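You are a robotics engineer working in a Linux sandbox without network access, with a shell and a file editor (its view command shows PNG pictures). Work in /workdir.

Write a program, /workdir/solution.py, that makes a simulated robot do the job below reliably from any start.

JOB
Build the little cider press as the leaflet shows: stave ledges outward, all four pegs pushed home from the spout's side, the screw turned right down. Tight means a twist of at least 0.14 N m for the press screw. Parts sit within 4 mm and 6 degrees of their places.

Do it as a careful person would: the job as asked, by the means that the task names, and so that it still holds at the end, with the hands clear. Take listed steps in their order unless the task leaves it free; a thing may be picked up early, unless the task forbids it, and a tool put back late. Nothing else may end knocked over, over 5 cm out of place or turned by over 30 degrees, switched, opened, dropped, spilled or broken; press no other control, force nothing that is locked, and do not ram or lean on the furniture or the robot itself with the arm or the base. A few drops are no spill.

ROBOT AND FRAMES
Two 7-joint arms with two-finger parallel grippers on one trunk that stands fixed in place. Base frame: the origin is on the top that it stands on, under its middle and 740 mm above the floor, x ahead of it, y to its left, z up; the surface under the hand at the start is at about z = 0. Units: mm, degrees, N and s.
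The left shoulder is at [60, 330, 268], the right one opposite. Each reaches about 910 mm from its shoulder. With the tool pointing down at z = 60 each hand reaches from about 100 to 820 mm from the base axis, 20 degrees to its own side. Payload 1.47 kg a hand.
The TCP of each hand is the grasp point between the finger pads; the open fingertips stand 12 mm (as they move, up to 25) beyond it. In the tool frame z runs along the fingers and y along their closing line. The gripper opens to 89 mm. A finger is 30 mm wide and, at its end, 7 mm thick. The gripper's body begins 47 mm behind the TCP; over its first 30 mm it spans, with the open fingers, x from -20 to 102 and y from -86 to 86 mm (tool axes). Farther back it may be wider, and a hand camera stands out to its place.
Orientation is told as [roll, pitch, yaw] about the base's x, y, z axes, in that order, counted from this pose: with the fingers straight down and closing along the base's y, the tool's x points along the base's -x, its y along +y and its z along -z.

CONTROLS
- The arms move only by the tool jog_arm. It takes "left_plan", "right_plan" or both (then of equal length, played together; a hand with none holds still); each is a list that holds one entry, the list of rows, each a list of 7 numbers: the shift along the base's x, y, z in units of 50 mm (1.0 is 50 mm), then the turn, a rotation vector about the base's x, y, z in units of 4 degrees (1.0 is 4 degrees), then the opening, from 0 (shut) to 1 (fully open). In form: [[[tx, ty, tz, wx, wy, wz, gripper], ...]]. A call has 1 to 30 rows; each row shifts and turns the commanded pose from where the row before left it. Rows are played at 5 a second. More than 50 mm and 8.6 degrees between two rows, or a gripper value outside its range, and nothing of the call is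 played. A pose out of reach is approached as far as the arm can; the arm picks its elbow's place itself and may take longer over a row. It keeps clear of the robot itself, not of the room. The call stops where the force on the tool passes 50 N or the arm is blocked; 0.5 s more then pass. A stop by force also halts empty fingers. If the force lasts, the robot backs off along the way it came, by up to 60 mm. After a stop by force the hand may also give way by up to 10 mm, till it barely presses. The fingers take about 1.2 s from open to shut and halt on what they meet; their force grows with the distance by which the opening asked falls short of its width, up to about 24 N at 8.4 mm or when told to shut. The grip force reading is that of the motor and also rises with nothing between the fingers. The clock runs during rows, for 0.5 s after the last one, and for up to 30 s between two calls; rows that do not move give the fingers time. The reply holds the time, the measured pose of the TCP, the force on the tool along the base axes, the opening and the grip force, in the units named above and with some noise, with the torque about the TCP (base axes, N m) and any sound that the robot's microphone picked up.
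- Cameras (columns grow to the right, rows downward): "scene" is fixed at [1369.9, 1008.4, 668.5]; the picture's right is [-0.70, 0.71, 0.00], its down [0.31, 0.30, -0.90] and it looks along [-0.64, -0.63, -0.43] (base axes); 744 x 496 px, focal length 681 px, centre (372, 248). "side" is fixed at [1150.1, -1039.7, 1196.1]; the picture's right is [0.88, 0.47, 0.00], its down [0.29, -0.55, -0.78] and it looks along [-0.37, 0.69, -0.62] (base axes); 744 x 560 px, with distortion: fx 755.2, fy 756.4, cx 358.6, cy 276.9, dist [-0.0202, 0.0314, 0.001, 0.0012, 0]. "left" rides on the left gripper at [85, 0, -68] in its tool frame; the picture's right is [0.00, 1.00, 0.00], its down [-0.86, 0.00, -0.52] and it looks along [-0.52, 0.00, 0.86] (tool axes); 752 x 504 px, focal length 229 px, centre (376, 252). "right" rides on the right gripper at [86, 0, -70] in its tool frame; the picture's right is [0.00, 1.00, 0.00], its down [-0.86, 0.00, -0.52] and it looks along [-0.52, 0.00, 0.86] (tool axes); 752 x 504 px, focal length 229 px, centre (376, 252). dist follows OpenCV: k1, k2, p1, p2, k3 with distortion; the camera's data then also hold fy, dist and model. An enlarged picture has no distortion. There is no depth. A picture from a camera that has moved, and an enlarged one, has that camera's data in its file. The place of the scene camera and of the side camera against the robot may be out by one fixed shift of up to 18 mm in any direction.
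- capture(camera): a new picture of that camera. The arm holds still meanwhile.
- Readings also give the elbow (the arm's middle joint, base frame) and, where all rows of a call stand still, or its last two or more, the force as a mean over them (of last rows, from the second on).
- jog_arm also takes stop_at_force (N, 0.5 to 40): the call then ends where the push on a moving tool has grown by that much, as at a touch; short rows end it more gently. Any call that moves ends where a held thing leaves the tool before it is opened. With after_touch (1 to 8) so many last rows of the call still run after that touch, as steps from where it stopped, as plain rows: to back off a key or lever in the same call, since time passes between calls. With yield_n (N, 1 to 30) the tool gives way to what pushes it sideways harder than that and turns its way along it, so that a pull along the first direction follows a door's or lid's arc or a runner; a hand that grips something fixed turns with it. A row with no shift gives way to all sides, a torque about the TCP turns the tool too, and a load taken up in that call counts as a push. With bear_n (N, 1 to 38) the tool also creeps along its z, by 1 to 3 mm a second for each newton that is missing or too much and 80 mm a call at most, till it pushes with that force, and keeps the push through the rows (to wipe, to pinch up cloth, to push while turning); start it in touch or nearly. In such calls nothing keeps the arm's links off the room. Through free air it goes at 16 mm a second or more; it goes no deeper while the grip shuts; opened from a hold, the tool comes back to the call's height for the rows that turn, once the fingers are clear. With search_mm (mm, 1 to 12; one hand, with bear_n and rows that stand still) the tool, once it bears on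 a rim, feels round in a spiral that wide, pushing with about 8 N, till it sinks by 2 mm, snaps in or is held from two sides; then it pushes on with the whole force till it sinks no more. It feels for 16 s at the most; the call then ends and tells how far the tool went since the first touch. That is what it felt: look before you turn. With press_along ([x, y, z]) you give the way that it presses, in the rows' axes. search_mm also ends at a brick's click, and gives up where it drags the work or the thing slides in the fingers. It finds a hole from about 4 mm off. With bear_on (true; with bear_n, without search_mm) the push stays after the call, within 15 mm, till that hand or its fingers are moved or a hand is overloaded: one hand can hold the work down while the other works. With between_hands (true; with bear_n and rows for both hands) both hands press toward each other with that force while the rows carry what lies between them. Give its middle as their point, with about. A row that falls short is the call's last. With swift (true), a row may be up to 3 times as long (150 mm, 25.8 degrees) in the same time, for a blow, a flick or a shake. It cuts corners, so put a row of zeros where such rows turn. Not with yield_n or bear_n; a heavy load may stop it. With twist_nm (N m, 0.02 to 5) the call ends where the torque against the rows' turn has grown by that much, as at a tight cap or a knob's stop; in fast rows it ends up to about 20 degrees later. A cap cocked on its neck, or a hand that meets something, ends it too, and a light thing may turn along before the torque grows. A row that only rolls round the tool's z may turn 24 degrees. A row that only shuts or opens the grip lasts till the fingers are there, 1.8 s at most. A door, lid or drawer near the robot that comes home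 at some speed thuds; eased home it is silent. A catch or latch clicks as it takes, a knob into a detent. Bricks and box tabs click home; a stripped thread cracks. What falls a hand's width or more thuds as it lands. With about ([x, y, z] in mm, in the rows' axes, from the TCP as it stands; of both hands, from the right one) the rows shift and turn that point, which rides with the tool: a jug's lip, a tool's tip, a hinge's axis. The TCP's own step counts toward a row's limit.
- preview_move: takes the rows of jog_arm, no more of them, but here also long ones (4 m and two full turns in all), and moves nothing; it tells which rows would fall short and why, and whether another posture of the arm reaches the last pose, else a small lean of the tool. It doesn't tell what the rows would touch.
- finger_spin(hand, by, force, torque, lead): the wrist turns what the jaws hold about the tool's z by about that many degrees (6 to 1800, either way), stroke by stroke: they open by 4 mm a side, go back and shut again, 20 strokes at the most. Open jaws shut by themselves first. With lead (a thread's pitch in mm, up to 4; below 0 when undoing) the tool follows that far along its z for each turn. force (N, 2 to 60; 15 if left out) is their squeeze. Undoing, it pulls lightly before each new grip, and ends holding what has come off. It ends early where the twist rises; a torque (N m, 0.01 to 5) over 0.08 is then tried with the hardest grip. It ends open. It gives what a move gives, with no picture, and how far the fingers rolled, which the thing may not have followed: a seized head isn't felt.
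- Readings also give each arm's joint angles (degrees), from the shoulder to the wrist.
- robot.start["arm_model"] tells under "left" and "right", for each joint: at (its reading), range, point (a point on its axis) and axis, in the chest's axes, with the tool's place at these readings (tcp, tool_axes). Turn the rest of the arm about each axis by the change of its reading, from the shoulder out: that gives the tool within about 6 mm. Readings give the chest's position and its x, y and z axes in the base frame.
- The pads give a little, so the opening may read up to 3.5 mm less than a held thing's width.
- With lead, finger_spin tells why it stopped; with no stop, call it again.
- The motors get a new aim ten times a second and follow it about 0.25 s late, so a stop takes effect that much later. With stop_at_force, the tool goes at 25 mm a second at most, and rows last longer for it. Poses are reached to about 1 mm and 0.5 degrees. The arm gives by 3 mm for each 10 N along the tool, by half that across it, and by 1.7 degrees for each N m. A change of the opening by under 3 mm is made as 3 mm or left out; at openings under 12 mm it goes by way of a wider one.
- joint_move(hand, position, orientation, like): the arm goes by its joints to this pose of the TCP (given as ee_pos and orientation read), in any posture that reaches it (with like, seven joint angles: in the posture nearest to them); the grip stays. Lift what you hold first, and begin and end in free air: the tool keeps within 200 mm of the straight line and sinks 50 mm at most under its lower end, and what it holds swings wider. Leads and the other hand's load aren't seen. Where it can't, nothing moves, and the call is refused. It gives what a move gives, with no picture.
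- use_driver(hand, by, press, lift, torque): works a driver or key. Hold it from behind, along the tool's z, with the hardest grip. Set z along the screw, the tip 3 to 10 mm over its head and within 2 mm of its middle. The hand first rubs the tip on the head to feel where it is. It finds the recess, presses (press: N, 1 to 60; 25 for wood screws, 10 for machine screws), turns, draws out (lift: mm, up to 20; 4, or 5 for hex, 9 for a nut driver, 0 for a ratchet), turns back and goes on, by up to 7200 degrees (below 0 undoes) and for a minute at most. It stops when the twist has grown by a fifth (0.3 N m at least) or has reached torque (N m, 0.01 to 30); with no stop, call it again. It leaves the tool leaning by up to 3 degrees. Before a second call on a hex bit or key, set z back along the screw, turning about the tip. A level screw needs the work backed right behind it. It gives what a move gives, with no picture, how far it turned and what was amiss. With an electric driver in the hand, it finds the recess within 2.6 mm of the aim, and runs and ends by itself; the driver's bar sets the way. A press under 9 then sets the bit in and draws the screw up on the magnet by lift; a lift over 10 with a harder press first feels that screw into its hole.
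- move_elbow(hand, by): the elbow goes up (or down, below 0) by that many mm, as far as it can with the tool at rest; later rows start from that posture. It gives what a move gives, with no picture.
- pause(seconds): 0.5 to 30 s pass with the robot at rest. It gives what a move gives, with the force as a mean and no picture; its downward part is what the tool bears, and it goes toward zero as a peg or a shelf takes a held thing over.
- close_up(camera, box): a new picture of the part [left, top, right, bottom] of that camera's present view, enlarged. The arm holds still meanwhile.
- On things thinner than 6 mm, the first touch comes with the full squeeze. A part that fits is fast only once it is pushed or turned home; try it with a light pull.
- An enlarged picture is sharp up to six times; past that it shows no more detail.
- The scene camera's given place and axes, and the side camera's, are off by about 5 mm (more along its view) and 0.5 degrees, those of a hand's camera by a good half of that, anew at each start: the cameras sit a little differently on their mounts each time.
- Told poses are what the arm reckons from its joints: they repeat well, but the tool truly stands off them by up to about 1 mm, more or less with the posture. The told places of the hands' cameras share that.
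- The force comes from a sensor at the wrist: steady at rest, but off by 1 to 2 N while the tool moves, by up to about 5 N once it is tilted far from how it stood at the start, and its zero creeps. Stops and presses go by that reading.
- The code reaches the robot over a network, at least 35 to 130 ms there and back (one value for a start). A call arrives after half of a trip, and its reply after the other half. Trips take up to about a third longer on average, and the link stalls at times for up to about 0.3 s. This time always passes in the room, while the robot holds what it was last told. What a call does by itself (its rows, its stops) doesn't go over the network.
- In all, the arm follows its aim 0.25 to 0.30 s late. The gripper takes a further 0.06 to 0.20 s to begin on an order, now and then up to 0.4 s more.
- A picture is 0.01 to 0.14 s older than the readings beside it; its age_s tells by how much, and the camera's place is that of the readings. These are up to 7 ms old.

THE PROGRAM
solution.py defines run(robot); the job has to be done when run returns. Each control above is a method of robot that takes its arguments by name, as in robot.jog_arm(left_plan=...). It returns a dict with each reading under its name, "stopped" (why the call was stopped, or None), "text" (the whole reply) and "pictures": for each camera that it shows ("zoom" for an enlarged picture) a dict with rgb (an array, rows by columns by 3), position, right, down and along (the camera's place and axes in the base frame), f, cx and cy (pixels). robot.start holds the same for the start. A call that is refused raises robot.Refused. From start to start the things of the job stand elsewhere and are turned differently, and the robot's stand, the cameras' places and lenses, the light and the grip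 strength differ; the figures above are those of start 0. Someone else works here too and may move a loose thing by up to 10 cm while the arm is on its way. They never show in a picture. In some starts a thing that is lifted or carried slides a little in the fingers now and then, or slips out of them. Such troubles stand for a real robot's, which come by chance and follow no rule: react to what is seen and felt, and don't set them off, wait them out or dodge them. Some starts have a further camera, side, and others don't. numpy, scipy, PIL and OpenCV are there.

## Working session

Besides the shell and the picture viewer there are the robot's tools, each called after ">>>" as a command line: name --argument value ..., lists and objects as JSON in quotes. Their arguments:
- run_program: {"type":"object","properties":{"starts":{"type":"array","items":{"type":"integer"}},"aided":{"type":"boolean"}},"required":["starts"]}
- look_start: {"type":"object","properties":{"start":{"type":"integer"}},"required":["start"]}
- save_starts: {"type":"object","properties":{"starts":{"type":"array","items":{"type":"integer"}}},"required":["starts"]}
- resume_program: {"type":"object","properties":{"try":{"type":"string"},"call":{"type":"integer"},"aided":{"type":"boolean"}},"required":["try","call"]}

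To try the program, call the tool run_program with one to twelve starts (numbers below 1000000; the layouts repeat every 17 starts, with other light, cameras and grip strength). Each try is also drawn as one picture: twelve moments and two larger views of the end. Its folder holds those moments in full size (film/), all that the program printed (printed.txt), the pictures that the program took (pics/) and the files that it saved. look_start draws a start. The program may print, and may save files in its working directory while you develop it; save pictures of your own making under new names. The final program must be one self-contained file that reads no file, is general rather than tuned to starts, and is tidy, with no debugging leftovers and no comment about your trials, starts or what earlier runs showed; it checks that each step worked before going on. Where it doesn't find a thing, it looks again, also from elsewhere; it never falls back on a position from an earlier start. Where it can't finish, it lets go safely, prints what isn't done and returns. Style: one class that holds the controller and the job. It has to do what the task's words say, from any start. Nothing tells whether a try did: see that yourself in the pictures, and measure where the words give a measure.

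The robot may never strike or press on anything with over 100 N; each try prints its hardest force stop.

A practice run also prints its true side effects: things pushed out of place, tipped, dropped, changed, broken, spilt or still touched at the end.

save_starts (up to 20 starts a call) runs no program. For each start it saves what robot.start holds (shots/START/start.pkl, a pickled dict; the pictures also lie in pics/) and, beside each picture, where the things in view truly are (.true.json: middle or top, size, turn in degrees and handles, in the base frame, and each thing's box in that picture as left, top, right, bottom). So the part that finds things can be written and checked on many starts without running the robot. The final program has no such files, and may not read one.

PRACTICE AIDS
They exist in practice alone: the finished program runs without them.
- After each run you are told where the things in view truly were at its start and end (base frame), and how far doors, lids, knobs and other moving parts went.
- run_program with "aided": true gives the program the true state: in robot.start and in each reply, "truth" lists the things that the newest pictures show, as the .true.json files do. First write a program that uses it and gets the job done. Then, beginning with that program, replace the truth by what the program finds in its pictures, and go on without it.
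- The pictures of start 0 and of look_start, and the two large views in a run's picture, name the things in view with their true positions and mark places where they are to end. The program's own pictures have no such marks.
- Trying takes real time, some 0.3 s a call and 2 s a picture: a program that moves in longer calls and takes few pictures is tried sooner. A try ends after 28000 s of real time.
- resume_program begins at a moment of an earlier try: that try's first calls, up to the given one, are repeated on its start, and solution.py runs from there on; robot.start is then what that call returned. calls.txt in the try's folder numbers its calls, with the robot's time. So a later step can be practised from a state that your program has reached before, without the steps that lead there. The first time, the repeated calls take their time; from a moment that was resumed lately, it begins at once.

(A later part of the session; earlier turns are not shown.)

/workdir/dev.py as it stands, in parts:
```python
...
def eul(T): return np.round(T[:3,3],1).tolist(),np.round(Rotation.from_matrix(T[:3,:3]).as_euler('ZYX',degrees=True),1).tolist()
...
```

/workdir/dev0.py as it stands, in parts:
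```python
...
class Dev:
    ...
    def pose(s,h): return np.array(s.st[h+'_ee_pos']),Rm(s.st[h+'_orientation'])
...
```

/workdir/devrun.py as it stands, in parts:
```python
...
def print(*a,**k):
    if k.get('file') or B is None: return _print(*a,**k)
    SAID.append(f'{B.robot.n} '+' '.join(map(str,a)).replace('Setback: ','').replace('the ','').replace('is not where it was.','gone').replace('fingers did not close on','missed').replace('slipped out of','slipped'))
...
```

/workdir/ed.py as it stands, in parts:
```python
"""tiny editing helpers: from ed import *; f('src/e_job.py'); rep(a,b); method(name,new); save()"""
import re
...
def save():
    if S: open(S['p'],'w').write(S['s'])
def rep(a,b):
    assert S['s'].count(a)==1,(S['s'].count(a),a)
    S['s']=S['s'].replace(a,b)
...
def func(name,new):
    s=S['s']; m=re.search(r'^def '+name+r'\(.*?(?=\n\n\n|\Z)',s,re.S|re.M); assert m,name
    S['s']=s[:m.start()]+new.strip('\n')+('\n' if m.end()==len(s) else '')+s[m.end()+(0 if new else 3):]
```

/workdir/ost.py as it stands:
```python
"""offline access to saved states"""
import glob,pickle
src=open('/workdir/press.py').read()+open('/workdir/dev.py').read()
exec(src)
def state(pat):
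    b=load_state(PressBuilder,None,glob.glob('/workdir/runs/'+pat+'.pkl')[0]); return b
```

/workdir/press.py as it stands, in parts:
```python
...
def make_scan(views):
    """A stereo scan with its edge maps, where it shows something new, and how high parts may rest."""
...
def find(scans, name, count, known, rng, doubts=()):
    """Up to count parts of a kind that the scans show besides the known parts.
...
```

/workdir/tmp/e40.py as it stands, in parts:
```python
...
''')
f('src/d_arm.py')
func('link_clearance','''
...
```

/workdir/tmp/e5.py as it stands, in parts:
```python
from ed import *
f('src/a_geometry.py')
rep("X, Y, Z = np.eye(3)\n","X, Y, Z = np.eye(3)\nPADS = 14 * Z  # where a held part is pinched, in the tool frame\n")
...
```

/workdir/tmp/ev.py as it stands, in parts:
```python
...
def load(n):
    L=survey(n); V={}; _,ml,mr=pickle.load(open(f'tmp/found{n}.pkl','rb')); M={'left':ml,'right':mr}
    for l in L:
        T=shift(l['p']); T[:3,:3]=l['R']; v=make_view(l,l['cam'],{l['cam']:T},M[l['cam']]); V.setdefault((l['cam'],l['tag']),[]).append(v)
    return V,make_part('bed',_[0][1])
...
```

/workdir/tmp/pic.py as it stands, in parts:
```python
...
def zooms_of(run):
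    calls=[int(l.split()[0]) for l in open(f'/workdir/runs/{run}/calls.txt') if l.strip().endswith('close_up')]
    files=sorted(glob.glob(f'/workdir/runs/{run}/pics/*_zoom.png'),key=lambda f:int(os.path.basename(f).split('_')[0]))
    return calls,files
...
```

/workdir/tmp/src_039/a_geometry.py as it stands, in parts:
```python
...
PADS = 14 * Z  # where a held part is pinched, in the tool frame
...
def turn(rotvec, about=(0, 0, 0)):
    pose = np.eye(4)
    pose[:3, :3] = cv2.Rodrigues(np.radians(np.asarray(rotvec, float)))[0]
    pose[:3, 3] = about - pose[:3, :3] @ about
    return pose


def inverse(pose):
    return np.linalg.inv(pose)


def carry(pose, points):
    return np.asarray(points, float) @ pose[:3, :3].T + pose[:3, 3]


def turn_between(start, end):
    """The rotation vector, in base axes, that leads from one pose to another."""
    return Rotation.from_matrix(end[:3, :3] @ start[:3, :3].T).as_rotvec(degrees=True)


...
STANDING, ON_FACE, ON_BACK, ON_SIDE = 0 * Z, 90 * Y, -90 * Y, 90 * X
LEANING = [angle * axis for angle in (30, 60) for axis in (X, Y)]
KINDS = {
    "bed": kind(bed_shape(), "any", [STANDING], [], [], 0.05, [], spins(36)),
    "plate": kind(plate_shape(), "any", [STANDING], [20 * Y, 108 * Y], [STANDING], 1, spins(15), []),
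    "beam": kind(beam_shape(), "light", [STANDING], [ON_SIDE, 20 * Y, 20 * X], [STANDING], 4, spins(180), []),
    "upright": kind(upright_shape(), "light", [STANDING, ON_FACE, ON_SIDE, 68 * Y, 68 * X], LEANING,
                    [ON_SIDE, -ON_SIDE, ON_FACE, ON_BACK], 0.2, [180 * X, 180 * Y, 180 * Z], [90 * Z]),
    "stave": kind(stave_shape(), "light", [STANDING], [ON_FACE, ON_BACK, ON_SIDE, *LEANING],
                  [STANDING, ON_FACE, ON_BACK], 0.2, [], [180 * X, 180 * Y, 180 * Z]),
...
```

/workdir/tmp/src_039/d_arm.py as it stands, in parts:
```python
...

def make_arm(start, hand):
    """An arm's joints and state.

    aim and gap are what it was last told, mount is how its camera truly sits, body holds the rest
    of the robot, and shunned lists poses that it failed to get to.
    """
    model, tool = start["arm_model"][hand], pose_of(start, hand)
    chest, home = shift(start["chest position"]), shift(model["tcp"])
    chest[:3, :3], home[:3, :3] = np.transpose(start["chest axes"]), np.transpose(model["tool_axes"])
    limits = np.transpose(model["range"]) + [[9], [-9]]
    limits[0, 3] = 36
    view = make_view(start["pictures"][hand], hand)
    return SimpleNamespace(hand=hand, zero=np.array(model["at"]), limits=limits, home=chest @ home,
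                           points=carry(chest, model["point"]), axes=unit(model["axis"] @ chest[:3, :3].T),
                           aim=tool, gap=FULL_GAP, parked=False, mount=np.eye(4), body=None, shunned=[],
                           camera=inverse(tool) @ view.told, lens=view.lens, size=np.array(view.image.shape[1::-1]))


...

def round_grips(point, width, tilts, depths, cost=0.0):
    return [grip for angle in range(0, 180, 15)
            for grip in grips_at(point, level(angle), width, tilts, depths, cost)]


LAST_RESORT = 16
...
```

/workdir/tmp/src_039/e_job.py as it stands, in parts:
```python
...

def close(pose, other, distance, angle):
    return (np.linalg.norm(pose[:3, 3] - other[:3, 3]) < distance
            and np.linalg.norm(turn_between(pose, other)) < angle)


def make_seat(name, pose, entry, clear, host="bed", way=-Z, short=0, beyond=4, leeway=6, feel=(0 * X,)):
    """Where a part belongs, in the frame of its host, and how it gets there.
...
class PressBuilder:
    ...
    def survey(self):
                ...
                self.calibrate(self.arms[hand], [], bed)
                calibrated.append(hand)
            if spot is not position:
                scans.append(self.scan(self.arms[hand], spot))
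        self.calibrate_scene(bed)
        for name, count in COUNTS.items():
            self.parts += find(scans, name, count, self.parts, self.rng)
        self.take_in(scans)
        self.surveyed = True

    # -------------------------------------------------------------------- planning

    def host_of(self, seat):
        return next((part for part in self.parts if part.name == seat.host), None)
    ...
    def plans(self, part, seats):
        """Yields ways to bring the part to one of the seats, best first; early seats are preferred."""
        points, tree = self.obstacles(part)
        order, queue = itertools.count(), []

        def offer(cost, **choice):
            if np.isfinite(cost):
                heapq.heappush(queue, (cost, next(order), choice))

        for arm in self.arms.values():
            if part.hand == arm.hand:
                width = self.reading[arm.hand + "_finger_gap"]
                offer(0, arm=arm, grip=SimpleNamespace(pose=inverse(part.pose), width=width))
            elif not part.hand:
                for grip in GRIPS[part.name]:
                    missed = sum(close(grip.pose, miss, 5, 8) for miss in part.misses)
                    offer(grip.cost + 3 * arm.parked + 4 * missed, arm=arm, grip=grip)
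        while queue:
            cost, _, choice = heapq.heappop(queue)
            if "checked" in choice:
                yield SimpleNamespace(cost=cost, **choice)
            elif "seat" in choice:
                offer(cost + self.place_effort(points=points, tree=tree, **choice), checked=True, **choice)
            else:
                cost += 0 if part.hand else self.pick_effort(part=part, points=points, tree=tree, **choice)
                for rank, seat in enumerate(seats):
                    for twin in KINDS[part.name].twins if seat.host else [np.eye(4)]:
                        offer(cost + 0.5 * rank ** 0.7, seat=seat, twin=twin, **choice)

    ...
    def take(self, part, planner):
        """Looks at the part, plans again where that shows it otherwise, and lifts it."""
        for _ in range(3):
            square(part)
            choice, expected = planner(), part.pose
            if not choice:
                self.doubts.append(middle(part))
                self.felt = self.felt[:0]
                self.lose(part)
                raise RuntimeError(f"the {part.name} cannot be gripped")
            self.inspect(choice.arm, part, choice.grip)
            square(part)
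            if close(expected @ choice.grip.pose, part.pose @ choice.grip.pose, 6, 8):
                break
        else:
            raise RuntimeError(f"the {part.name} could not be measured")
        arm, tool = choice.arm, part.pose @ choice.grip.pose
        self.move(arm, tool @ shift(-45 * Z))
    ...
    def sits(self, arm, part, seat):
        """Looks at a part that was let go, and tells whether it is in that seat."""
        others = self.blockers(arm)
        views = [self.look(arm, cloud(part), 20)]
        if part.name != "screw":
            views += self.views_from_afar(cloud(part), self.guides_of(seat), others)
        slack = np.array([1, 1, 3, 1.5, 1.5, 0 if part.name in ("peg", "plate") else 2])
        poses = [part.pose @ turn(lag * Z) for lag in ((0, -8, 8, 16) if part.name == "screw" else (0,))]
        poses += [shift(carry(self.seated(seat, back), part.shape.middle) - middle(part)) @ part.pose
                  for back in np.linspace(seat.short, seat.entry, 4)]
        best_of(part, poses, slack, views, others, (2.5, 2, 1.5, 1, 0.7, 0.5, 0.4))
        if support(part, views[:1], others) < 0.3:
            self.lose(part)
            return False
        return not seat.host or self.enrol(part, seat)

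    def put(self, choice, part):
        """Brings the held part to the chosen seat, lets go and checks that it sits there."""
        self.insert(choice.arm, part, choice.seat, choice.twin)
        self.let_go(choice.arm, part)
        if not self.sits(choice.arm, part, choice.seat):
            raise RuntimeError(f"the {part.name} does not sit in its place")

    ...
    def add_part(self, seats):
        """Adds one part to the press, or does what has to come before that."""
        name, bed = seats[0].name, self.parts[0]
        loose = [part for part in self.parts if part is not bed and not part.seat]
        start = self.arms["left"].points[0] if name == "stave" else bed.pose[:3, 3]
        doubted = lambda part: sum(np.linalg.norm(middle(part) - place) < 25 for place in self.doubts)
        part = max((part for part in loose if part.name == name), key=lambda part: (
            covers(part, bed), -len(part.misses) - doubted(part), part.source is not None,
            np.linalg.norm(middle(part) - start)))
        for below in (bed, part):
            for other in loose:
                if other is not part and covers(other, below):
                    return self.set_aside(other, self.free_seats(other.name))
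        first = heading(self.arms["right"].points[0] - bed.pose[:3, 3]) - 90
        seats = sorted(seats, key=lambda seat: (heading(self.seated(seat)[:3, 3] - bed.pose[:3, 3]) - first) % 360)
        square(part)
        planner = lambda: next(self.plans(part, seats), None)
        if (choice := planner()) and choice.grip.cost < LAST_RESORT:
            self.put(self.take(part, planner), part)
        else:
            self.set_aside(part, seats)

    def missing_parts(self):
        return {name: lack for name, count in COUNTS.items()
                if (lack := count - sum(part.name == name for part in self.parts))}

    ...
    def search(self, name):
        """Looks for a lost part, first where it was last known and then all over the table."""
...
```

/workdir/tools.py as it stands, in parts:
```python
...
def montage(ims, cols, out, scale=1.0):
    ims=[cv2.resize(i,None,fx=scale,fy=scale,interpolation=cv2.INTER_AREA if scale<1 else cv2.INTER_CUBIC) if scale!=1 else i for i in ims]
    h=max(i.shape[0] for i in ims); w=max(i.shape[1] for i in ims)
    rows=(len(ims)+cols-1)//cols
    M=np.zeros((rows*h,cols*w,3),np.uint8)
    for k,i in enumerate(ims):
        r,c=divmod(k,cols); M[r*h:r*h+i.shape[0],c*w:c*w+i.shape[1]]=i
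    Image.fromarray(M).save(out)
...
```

View /workdir/tmp/m1.png

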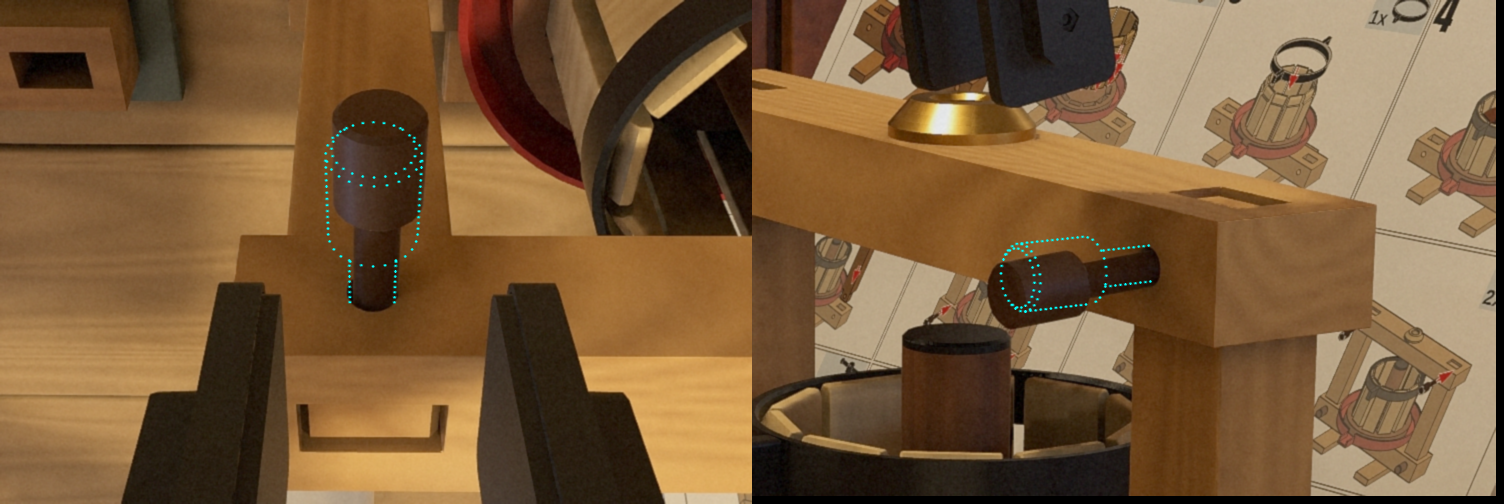

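```bash
cd /workdir && ./lh 040_start179 312 470 170 | grep -v "fit guide\|fit held\|stave \[\|fit sits" | head -40; grep -c "" runs/039_start170/calls.txt; ls runs/039_start170/pics | grep -c png; ls runs/039_start170/pics | grep png | head -120 | sed 's/_zoom.png//' | tr '\n' ' '
```

```text
319 # EXC the stave slipped out of the left hand
330 # 331 survey_again [ 532. -100.  142.] new [('stave', ([533.2, -99.8, 10.7], [5.3, -0.5, 0.1]), np.float64(0.47))] missing {'upright': 1} 51
343 # 344 survey_again [ 520. -130.    0.] new [] missing {'upright': 1} 40
354 # 355 survey_again [ 700. -120.    0.] new [] missing {'upright': 1} 40
365 # 366 survey_again [330. -60.   0.] new [] missing {'upright': 1} 49
376 # 377 survey_again [ 450. -330.    0.] new [] missing {'upright': 1} 50
387 # 388 survey_again [700. 130.   0.] new [] missing {'upright': 1} 58
400 # 401 survey_again [520. 220.   0.] new [] missing {'upright': 1} 78
411 # 412 survey_again [330. 230.   0.] new [('upright', ([295.9, 473.8, 22.4], [27.1, -23.8, 89.8]), np.float64(0.59))] missing {} 44
411 # inspect stave ([532.7, -100.0, 10.2], [4.8, -0.0, 0.1]) left grip ([0.0, 0.0, 91.0], [-90.0, 0.0, 180.0]) 11
422 # put stave left cost 1.0 [9]
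432 #  enter True [ 0.57  0.06 -0.14 -0.   -0.38 -0.11]
434 #  sits True short 0.1
434 # inspect stave ([528.6, -50.7, 9.3], [5.0, 0.1, 0.1]) left grip ([0.0, 0.0, 91.0], [-90.0, 0.0, 180.0]) 11
447 # put stave left cost 1.8 [1]
457 #  enter False [ 0.31 -0.57 11.9  -0.28 -0.12 -0.02]
466 #  enter True [ 0.19 -1.18  0.37 -0.17  0.06 -0.04]
468 #  sits True short 0.2
468 # inspect hoop ([434.3, -215.5, 10.3], [-85.2, -0.5, -0.2]) left grip ([0.0, 77.0, 26.9], [90.0, 0.0, 180.0]) 8
855
282
000_left.png 000_right.png 000_scene.png 000_side.png 009 011 013 015 018 023 024 028 029 032 033 037 038 041 042 046 048 050 052 055 059 061 063 065 068 076 077 080 081 085 086 089 090 094 095 099 101 103 105 108 111 114 116 118 120 124 126 128 130 132 133 138 140 151 152 153 155 161 162 163 166 171 172 176 178 188 189 190 192 198 199 203 205 215 216 217 219 225 226 229 232 242 243 244 246 251 252 253 256 261 262 263 265 271 272 275 277 287 288 289 291 296 297 301 303 312 313 314 317 322 323 328 330 340 341 342 
```

```bash
cd /workdir && grep "found upright\|survey [0-9]" runs/040_start179/log.txt; ./lh 040_start179 470 920 170 | grep "EXC\|aside\|survey_again\|inspect upright" | head; cat tmp/sc.py; ./p tmp/sc.py 040_start179/fit0112 040_start179/fit0412; ls runs/040_start179/*scan* | tr '\n' ' '
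```

```text
# 115 survey 832 {'upright': 1}
#   found upright ([302.5, 524.2, 1.9], [-79.5, -0.0, 0.0]) 0.51
504 # 505 survey_again [486. 197.   0.] new [] missing {} 20
529 # inspect upright ([302.5, 524.2, 1.9], [-79.5, -0.0, 0.0]) left grip ([-11.9, 0.0, 161.9], [180.0, 45.0, 180.0]) 30
535 #  fit inspect upright [-1.17  0.26 -0.93 -0.07 -0.02  0.05] s0.60/0.62
553 # inspect upright ([296.0, 473.6, 22.2], [27.2, -23.4, 89.7]) right grip ([0.0, 17.6, 160.2], [90.0, 60.0, 180.0]) 36
562 #  fit inspect upright [ 0.22 -0.85 -0.41 -0.03 -0.15  1.02] s0.66/0.67
580 # 582 aside peg
731 # 733 aside peg
"""./p tmp/sc.py 'RUN/fitNNNN_scan' ... : first views of scans, with the known parts drawn"""
import sys,tools,glob,pickle,cv2,numpy as np
from press import *
ims=[]
for a in sys.argv[1:]:
    f=glob.glob('runs/'+a+'*')[0]; V,(P,O)=pickle.load(open(f,'rb')); v=V[0]
    im=cv2.imdecode(v['image'],1); im=(255*(im/255.)**.75).astype(np.uint8); cv2.putText(im,a[4:],(5,20),0,.6,(255,255,255),2); ims.append(im)
tools.montage(ims,2,'tmp/m1.png')
runs/040_start179/fit0015_scan.pkl runs/040_start179/fit0047_scan.pkl runs/040_start179/fit0058_scan.pkl runs/040_start179/fit0092_scan.pkl runs/040_start179/fit0103_scan.pkl runs/040_start179/fit0114_scan.pkl runs/040_start179/fit0331_scan.pkl runs/040_start179/fit0344_scan.pkl runs/040_start179/fit0355_scan.pkl runs/040_start179/fit0366_scan.pkl runs/040_start179/fit0377_scan.pkl runs/040_start179/fit0388_scan.pkl runs/040_start179/fit0401_scan.pkl runs/040_start179/fit0412_scan.pkl runs/040_start179/fit0505_scan.pkl Traceback (most recent call last):
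  File "/workdir/tmp/sc.py", line 6, in <module>
    f=glob.glob('runs/'+a+'*')[0]; V,(P,O)=pickle.load(open(f,'rb')); v=V[0]
      ~~~~~~~~~~~~~~~~~~~~~~~~^^^
IndexError: list index out of range
```

```bash
cd /workdir && ./p tmp/sc.py 040_start179/fit0015 040_start179/fit0047 040_start179/fit0058 040_start179/fit0412; cat tmp/sco.py; cat tmp/t28.py | head -30
```

```text
from ost import *
import tools,re
def load_scan(run,n):
    V,(P,O)=pickle.load(open(f'runs/{run}/fit{n:04d}_scan.pkl','rb'))
    views=[SimpleNamespace(**{**v,'image':cv2.GaussianBlur(cv2.imdecode(v['image'],1).astype(np.float32),(0,0),.7)}) for v in V]
    ns=sorted(int(re.findall(r'state(\d+)',f)[0]) for f in glob.glob(f'runs/{run}/state*.pkl'))
    b=state(f'{run}/state{max(k for k in ns if k<n)}'); scan=make_scan(views)
    scan.new=np.isinf(cKDTree(b.clutter).query(scan.points,distance_upper_bound=8)[0]); scan.ceiling=max(cloud(p)[:,2].max()+10 for p in b.press())
    return b,scan
exec(open('tmp/sco.py').read())
b,scan=load_scan('038_start153',288); known=[p for p in b.parts if not p.hand]; name='stave'
wanted=tone_mask(scan,'light')&unexplained(scan,known)
im=scan.view.image; h=cv2.resize(tools.heat(scan.points[...,2]/1.3)*scan.sure[...,None],None,fx=2,fy=2,interpolation=0); w=cv2.resize(np.uint8(np.dstack([wanted,wanted&scan.new,wanted&scan.sure])*255),None,fx=2,fy=2,interpolation=0)
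for k,rest in enumerate(KINDS[name].rests+KINDS[name].fallen):
    for pose,score in propose(scan,name,wanted,rest,True,b.rng,3)[:2]:
        p=make_part(name,pose); ov=[o.name for o in known if overlap(p,o)]; fit(scan.views,[([p],slack_of(p))],(3,2,1.5,1,.7,.5),known); s=support(p,scan.views,known)
        if score>.8: print(k,middle(p).round(),round(score,2),ov,round(s,2),round(best_lookalike(p,scan.views,known),2),round(mottling(p,scan.views,known),2),[o.name for o in known if overlap(p,o)])
tools.montage([im,h,w],2,'tmp/m1.png')
```

View /workdir/tmp/m1.png

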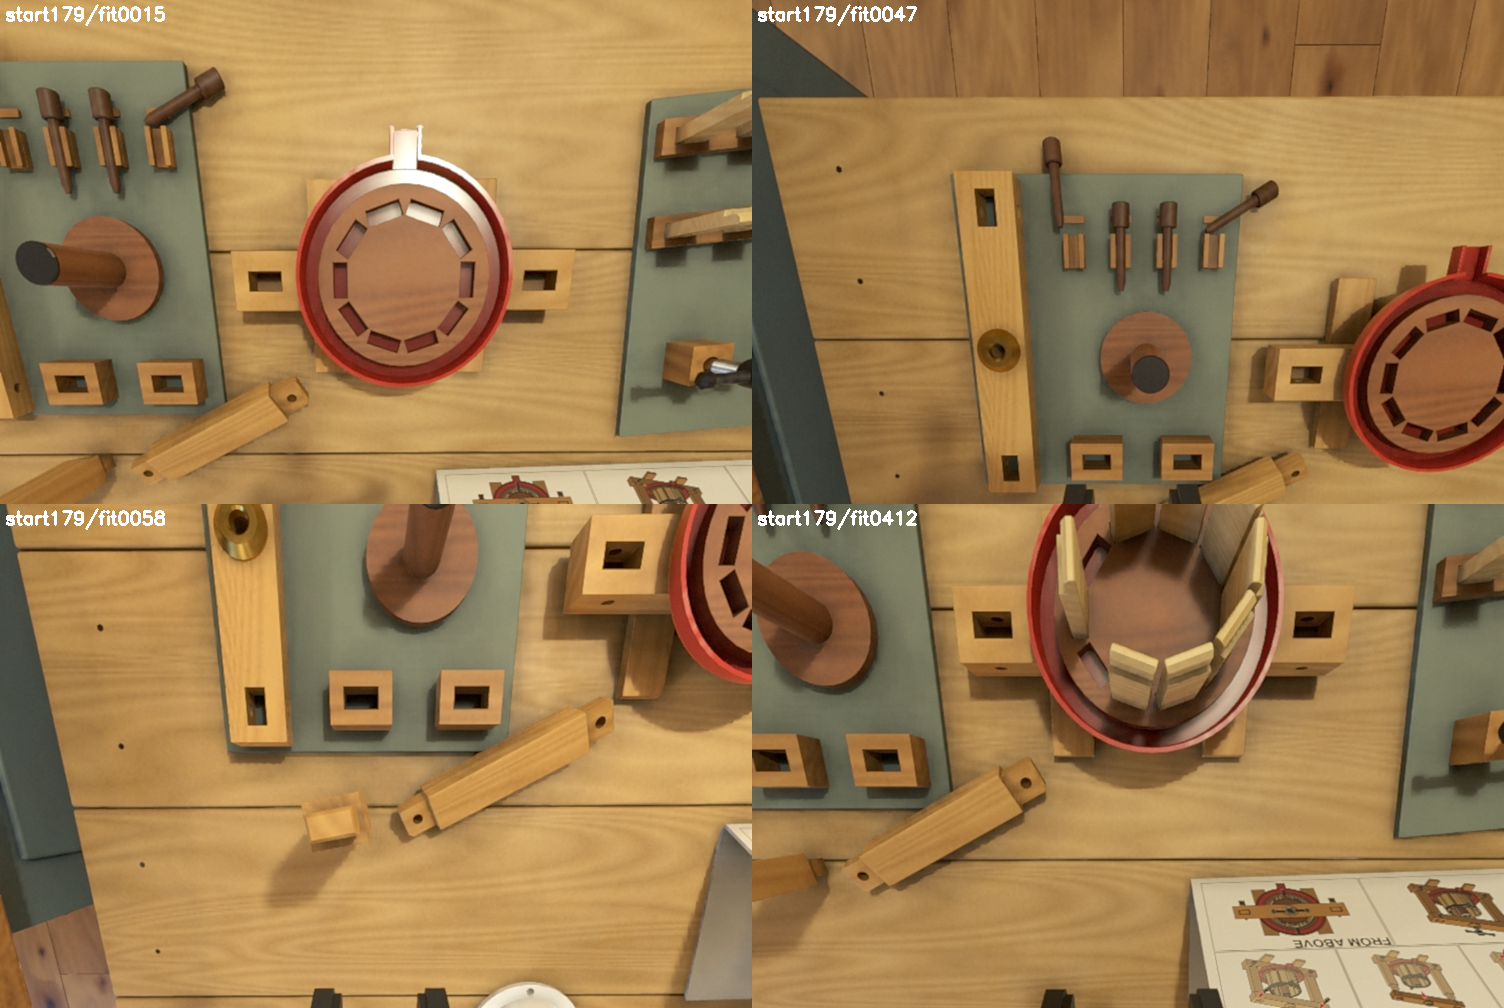

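```bash
cd /workdir && cat > tmp/scans.py <<'EOF'
import sys,glob,json,numpy as np
d=glob.glob('runs/'+sys.argv[1])[0]; L=[]
for f in sorted(glob.glob(d+'/pics/*_zoom.json'),key=lambda f:int(f.split('/')[-1].split('_')[0])):
    c=json.load(open(f)); L.append((int(f.split('/')[-1].split('_')[0]),np.round(c['position']),round(c['f'])))
k=0
while k<len(L)-4:
    if all(L[k+i][2]==L[k][2] and abs(L[k+i][1][2]-L[k][1][2])<3 for i in range(5)) and L[k][1][2]>350 and L[k][1][0]<1000: print('scan',L[k][0],L[k][1]); k+=5
    else: k+=1
EOF
for s in 170 176 182; do echo $s; ./p tmp/scans.py 039_start$s | tail -n +7; done; ls runs/039_start170/pics | grep png | sed 's/_zoom.png//' | awk '$1>330 && $1<470' | tr '\n' ' '
```

```text
170
scan 426 [429. 251. 430.]
scan 512 [410. 212. 430.]
scan 590 [409. 213. 430.]
176
scan 442 [396. 211. 430.]
182
scan 438 [393. 216. 430.]
scan 450 [428. 509. 430.]
scan 512 [196. 666. 430.]
340 341 342 344 350 351 354 356 365 366 367 370 375 376 377 379 384 385 389 391 400 401 402 404 410 411 412 414 419 420 421 426 428 431 433 435 438 439 440 442 447 448 449 451 457 458 462 464 
```

```bash
cd /workdir && cat > tmp/pv.py <<'EOF'
import sys,glob,numpy as np,cv2,tools
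from PIL import Image
d=glob.glob('runs/'+sys.argv[1])[0]; ims=[]
for n in sys.argv[2:]:
    im=np.array(Image.open(glob.glob(f'{d}/pics/{int(n):03d}_zoom.png')[0]).convert('RGB')); im=cv2.resize((255*(im/255.)**.75).astype(np.uint8),(451,302),interpolation=cv2.INTER_AREA); cv2.putText(im,n,(4,18),0,.6,(255,255,255),2); ims.append(im)
tools.montage(ims,4,'tmp/m1.png')
EOF
ls runs/039_start170/pics | grep png | sed 's/_zoom.png//' | awk '$1>460 && $1<530' | tr '\n' ' '; ./p tmp/pv.py 039_start170 410 411 412 414 419 420 421 426 438 440 447 449
```

```text
462 464 474 475 476 478 483 484 487 489 499 500 501 503 508 509 512 514 516 518 520 524 526 
```

View /workdir/tmp/m1.png

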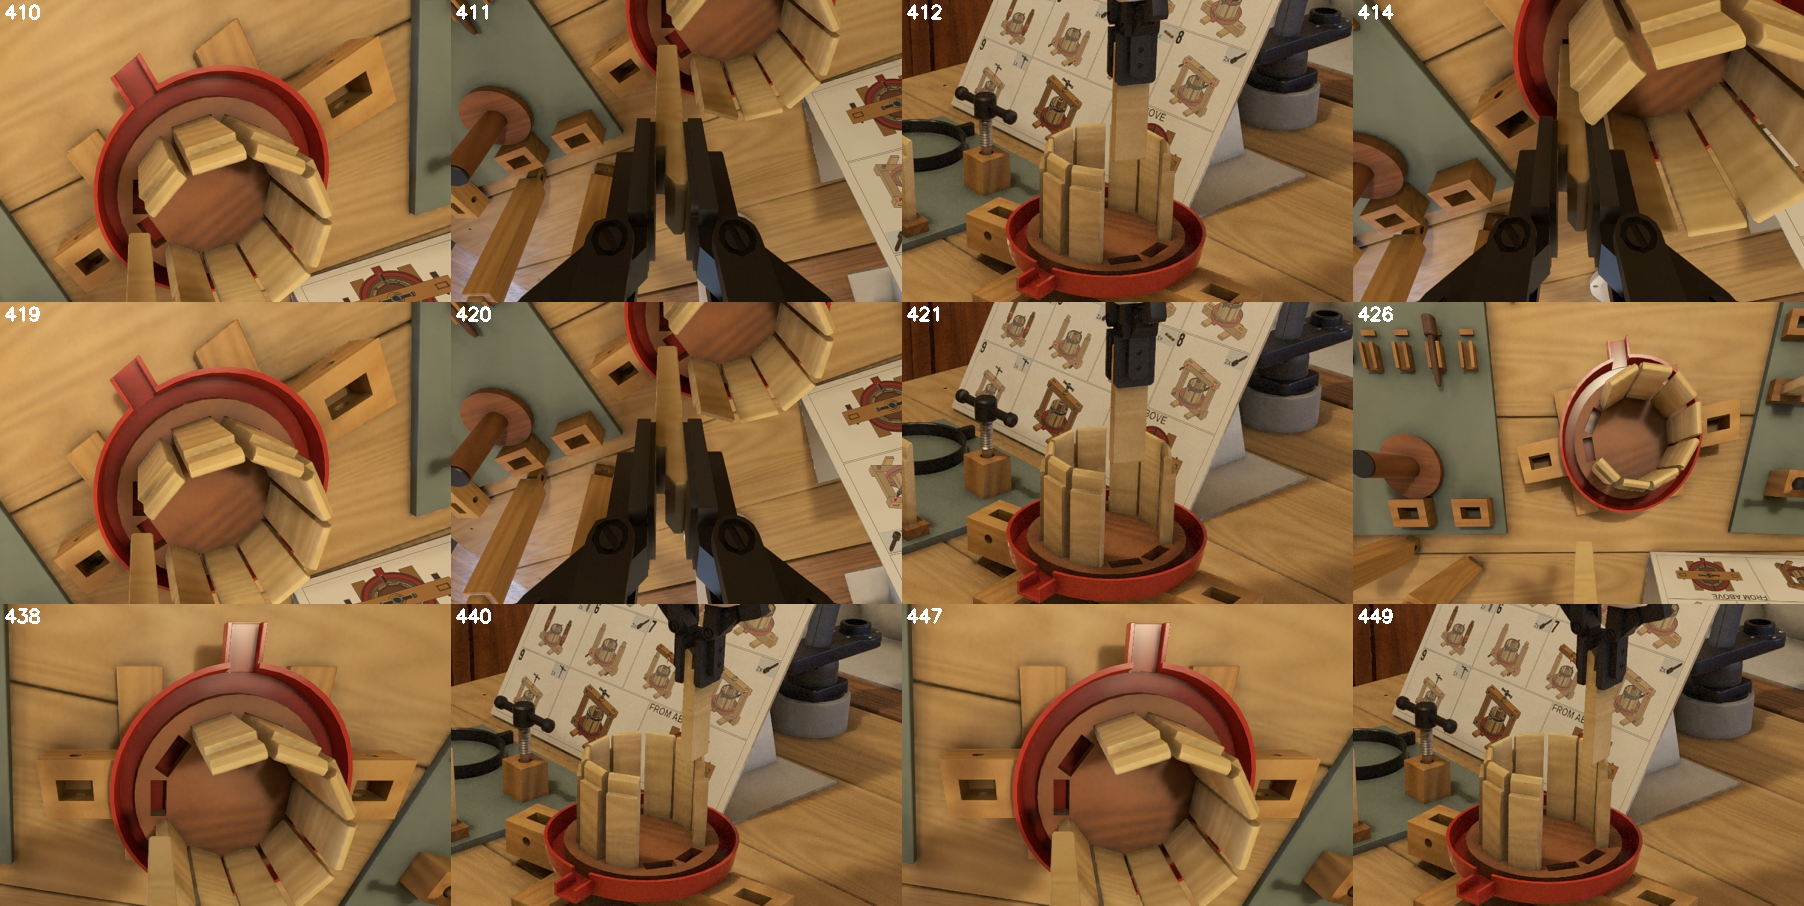

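```bash
cd /workdir && ./p tmp/pv.py 039_start170 489 499 500 501 503 508 509 512; grep -h "fit guide bed" runs/040_*/log.txt | awk '{print $NF}' | sort -n | head -8 | tr '\n' ' '
```

```text
0.59 0.60 0.61 0.61 0.61 0.62 0.62 0.62 
```

View /workdir/tmp/m1.png

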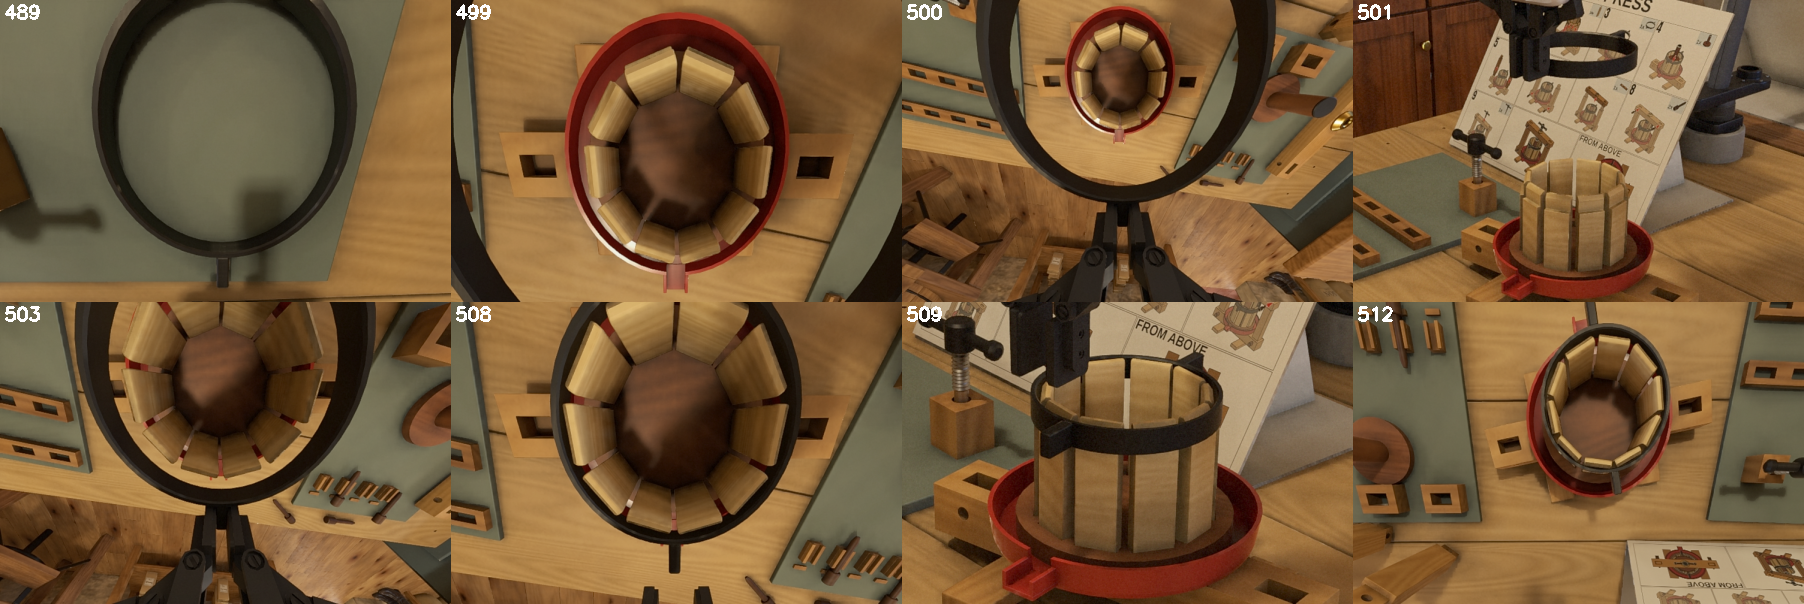

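```bash
cd /workdir && L=$(ls runs/039_start170/pics | grep png | sed 's/_zoom.png//' | awk '$1>555 && $1<=590' | tail -8 | tr '\n' ' '); echo $L; ./p tmp/pv.py 039_start170 $L; cp tmp/m1.png tmp/a0.png; L=$(ls runs/039_start182/pics | grep png | sed 's/_zoom.png//' | awk '$1>445 && $1<=540' | tr '\n' ' '); echo $L;  ./p tmp/pv.py 039_start182 450 512 $(echo $L | tr ' ' '\n' | awk '$1>490 && $1<512' | tail -2); ./p -c "
import tools,numpy as np
from PIL import Image
a=[np.array(Image.open(f)) for f in ('tmp/a0.png','tmp/m1.png')]; Image.fromarray(np.concatenate(a)).save('tmp/m1.png')"
```

```text
563 566 572 573 577 579 587 590
447 450 452 454 456 458 462 464 473 476 481 486 488 497 498 499 501 507 508 512 514 516 518 520 523 525 534 535 536 538
```

View /workdir/tmp/m1.png

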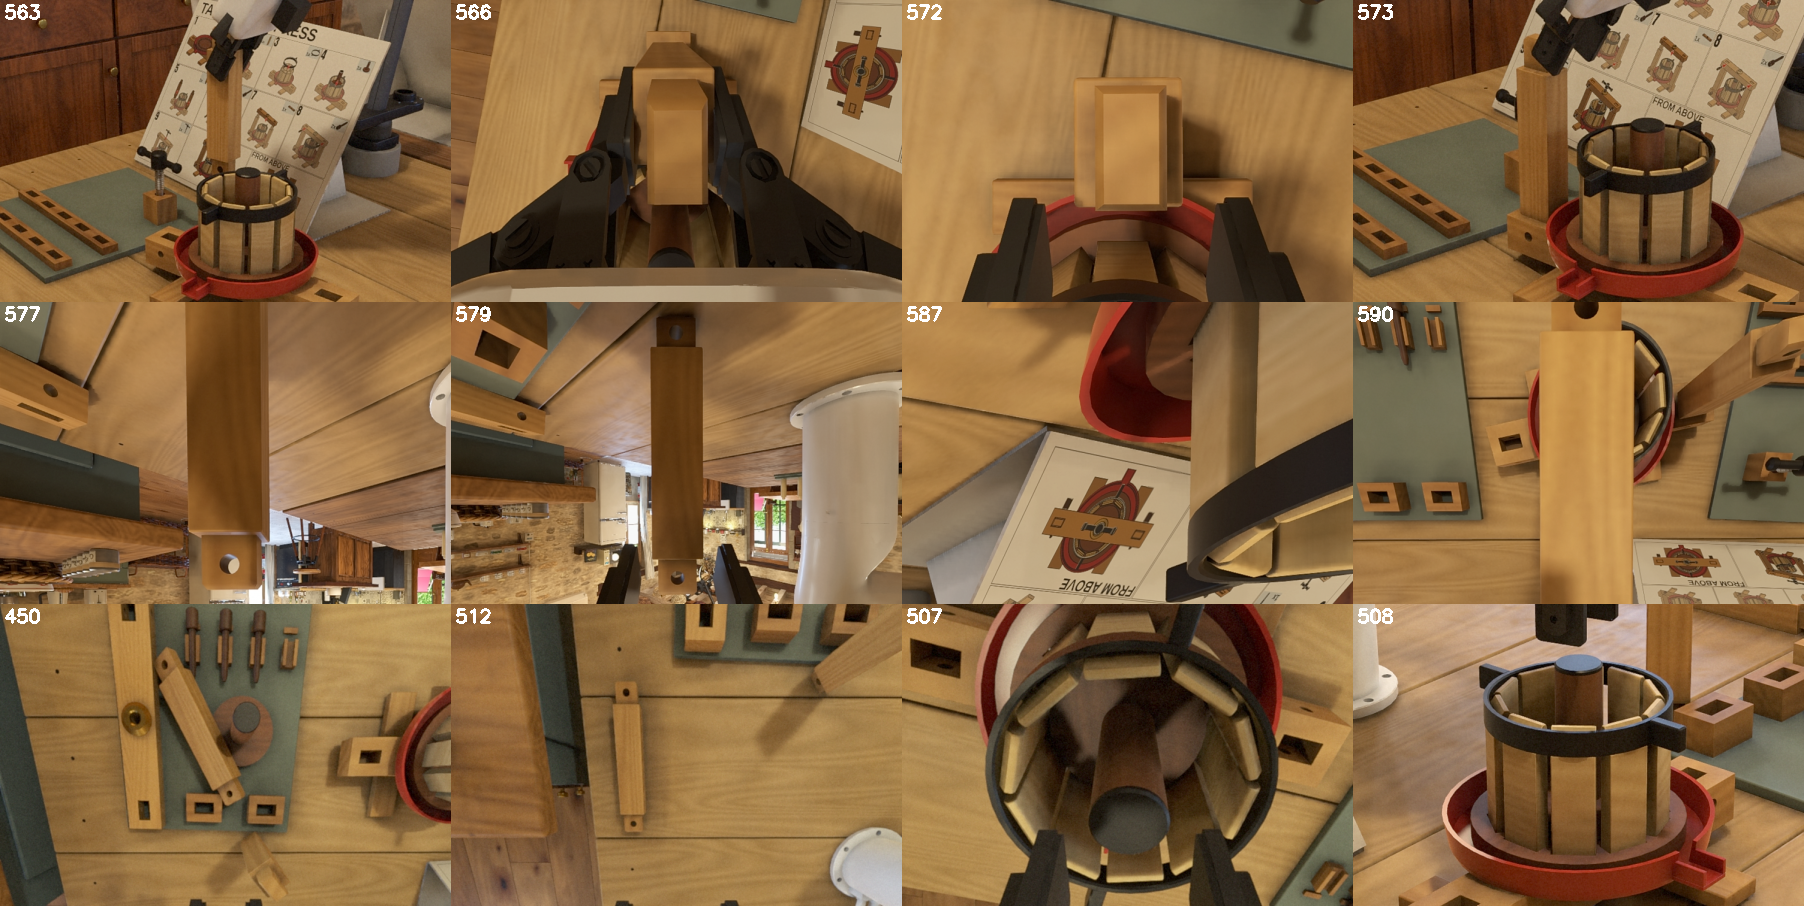

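```bash
cd /workdir && grep "aside\|inspect upright\|put upright\|no swing" runs/040_start182/log.txt | cut -c1-200 | head; grep -h "aside\|put upright" runs/040_start18[35]/log.txt | cut -c1-200 | head -12; grep "#state" runs/040_start182/log.txt | sed -n 12,16p
```

```text
# 404 aside upright
# inspect upright ([400.2, 492.3, 44.5], [120.0, 27.0, 94.4]) left grip ([0.0, 12.4, 101.0], [90.0, -90.0, 0.0]) 36
#  fit inspect upright [-0.11  0.71  0.38  0.01  0.1  -1.23] s0.71/0.70
# put upright left cost 7.2 ([670.0, 321.0, 14.7], [0.0, 0.0, 90.0])
# inspect upright ([670.4, 320.4, 16.0], [0.1, 0.3, 89.9]) left grip ([0.0, 14.4, 37.6], [90.0, -45.0, 0.0]) 36
#  fit inspect upright [ 0.1   0.1  -0.35  0.22  0.01  0.35] s0.63/0.61
# put upright left cost 6.7 [13]
# inspect upright ([329.7, 461.8, 0.5], [37.2, 0.2, 0.1]) left grip ([8.4, 0.0, 164.5], [0.0, 30.0, 180.0]) 30
#  fit inspect upright [ 1.09 -0.27 -0.01 -0.12 -0.08  1.21] s0.56/0.63
# put upright left cost 5.3 [12]
# 115 aside upright
# put upright right cost 10.8 ([329.0, -350.0, 14.7], [90.0, 0.0, 90.0])
# put upright right cost 8.4 [12]
# put upright right cost 4.0 [13]
# 561 aside peg
# put upright left cost 8.6 [12]
# put upright left cost 25.2 [12]
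# 501 aside upright
# put upright right cost 13.9 ([681.4, -248.6, 14.7], [-45.0, 0.0, 90.0])
# put upright right cost 5.6 [13]
# 678 aside peg
# 687 aside peg
#state 393 ['hoop']
#state 404 ['hoop']
#state 425 ['hoop']
#state 450 ['hoop']
#state 474 ['hoop']
```

```bash
cd /workdir && cat > tmp/e41.py <<'EOF'
from ed import *
f('src/d_arm.py')
rep('''def round_grips(''','''def grip_cost(grip, misses):
    """What a grip costs after the given ones have failed; it grows fast for those at the same spot."""
    nearby = [miss for miss in misses if np.linalg.norm(carry(grip.pose, PADS) - carry(miss, PADS)) < 12
              and abs(grip.pose[:3, 1] @ miss[:3, 1]) > 0.7]
    return grip.cost + 4 * len(nearby) ** 2 + 3 * sum(close(grip.pose, miss, 5, 8) for miss in nearby)


def round_grips(''')
rep('''def make_arm(''','''def close(pose, other, distance, angle):
    return (np.linalg.norm(pose[:3, 3] - other[:3, 3]) < distance
            and np.linalg.norm(turn_between(pose, other)) < angle)


def make_arm(''')
f('src/e_job.py')
func('close','')
rep('''                    missed = sum(close(grip.pose, miss, 5, 8) for miss in part.misses)
                    offer(grip.cost + 3 * arm.parked + 4 * missed, arm=arm, grip=grip)
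''','''                    offer(grip_cost(grip, part.misses) + 3 * arm.parked, arm=arm, grip=grip)
''')
rep('choice.grip.cost < LAST_RESORT','grip_cost(choice.grip, part.misses) < LAST_RESORT')
rep('''        if not choice:
            part.misses.append(inverse(part.gripped))
            choice = SimpleNamespace(arm=self.arms[part.hand], seat=part.source, twin=np.eye(4))
        self.put(choice, part)
''','''        part.misses = [] if choice else [*part.misses, inverse(part.gripped)]
        self.put(choice or SimpleNamespace(arm=self.arms[part.hand], seat=part.source, twin=np.eye(4)), part)
''')
rep('np.linspace(seat.short, seat.entry, 4)]','np.linspace(seat.short, seat.entry, 10 if seat.host else 1)]')
rep('''        self.surveyed = True

''','''        self.surveyed = True
        for name in self.missing_parts():
            self.search(name)

''')
f('src/a_geometry.py')
rep('''LEANING = [angle * axis for angle in (30, 60) for axis in (X, Y)]
''','''LEANING = [angle * axis for angle in (30, 60) for axis in (X, Y)]
ROLLED = [turn_between(np.eye(4), turn(ON_FACE) @ turn(angle * Z)) for angle in (22, 68)]
''')
rep('68 * Y, 68 * X], LEANING,','68 * Y, 68 * X], LEANING + ROLLED,')
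rep('[ON_FACE, ON_BACK, ON_SIDE, *LEANING]','[ON_FACE, ON_BACK, ON_SIDE, *LEANING, ROLLED[0]]')
save()
EOF
./p tmp/e41.py && ./p build.py && grep -n "^def upright_on_table" -A6 src/e_job.py && cat > tmp/t36.py <<'EOF'
from ost import *
import tools
def sc(n):
    V,(P,O)=pickle.load(open(f'runs/040_start179/fit{n:04d}_scan.pkl','rb'))
    return make_scan([SimpleNamespace(**{**v,'image':cv2.GaussianBlur(cv2.imdecode(v['image'],1).astype(np.float32),(0,0),.7)}) for v in V])
b=state('040_start179/state115'); scans=[sc(47),sc(58)]
for seed in range(3):
    t=time.time(); F=find(scans,'upright',2,[p for p in b.parts if p.name in('bed','plate','beam')],np.random.default_rng(seed)); print([(eul(p.pose),round(p.support,2)) for p in F],round(time.time()-t),file=sys.stdout)
EOF
./p tmp/t36.py
```

```text
11:def upright_on_table(pose):
12-    return shift(pose[:3, 3] * [1, 1, 0]) @ turn(heading(pose[:3, 0]) * Z)
13-
14-
15-def make_seat(name, pose, entry, clear, host="bed", way=-Z, short=0, beyond=4, leeway=6, feel=(0 * X,)):
16-    """Where a part belongs, in the frame of its host, and how it gets there.
17-
[(([387.8, 294.0, 22.1], [27.2, -22.9, -90.1]), np.float64(0.59)), (([302.3, 524.4, 0.4], [-80.0, -0.0, -0.0]), np.float64(0.48))] 17
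[(([295.6, 473.7, 21.8], [27.2, -22.9, 89.9]), np.float64(0.59)), (([302.3, 524.1, 0.3], [100.0, 0.1, 0.0]), np.float64(0.48))] 16
[(([295.6, 473.7, 21.8], [27.2, -22.9, 89.9]), np.float64(0.59)), (([302.5, 523.7, 0.4], [-80.1, -0.2, 0.0]), np.float64(0.48))] 18
```

```bash
cd /workdir && for a in "177 546" "179 319" "185 370" "185 465"; do set -- $a; echo $1; grep -E "^($(($2-3))|$(($2-2))|$(($2-1))|$2) " runs/040_start$1/log.txt | sed -E 's/ F .* g / g /' | cut -c1-230; done
```

```text
177
543 jog_a l 934.6 [635.0, 253.2, 39.3] [-0.2, -10.6, 134.5] g 15.6 
544 jog_a l 937.3 [635.3, 253.1, 76.3] [-0.2, -10.6, 134.5] g 15.6 
545 jog_a l 940.0 [634.9, 253.2, 210.6] [-0.2, -10.6, 134.5] g 15.6 
546 joint l 941.5 [613.5, 182.6, 209.0] [1.2, -10.5, 148.7] g 0.0 ['heard: thud', 'stopped (left hand): the held thing left the tool; the commanded pose is now the measured one']
179
316 jog_a l 504.2 [533.1, -99.9, 102.3] [0.1, -0.2, 93.2] g 20.0 
317 jog_a l 506.1 [533.1, -99.9, 102.4] [0.1, -0.2, 93.2] g 10.7 
318 jog_a l 507.9 [532.7, -100.1, 110.2] [-0.1, -0.2, 93.2] g 10.7 
319 jog_a l 509.8 [532.5, -99.8, 141.7] [-0.1, -0.2, 93.2] g 0.0 ['stopped in row 7 (left hand): the held thing left the tool; the commanded pose is now the measured one']
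185
367 jog_a l 580.5 [341.3, -174.6, 37.0] [-0.3, 0.5, -178.2] g 16.1 
368 jog_a l 582.1 [341.8, -175.7, 37.2] [-0.3, 0.5, -178.2] g 8.0 
369 jog_a l 583.9 [341.3, -174.9, 44.8] [-0.3, 0.3, -178.2] g 8.0 
370 jog_a l 585.3 [342.4, -175.2, 67.1] [-0.1, 1.0, -178.2] g 0.0 ['stopped in row 5 (left hand): the held thing left the tool; the commanded pose is now the measured one']
185
462 jog_a l 752.3 [200.9, 636.9, 30.2] [-0.5, 60.7, 147.7] g 36.0 
463 jog_a l 754.1 [201.0, 636.8, 38.3] [0.0, 60.9, 148.2] g 36.0 
464 jog_a l 756.8 [201.0, 636.6, 74.5] [0.0, 60.9, 148.2] g 36.0 
465 jog_a l 760.8 [201.2, 636.1, 339.5] [0.1, 60.8, 148.3] g 0.0 ['heard: thud', 'stopped in row 7 (left hand): the held thing left the tool; the commanded pose is now the measured one']
```

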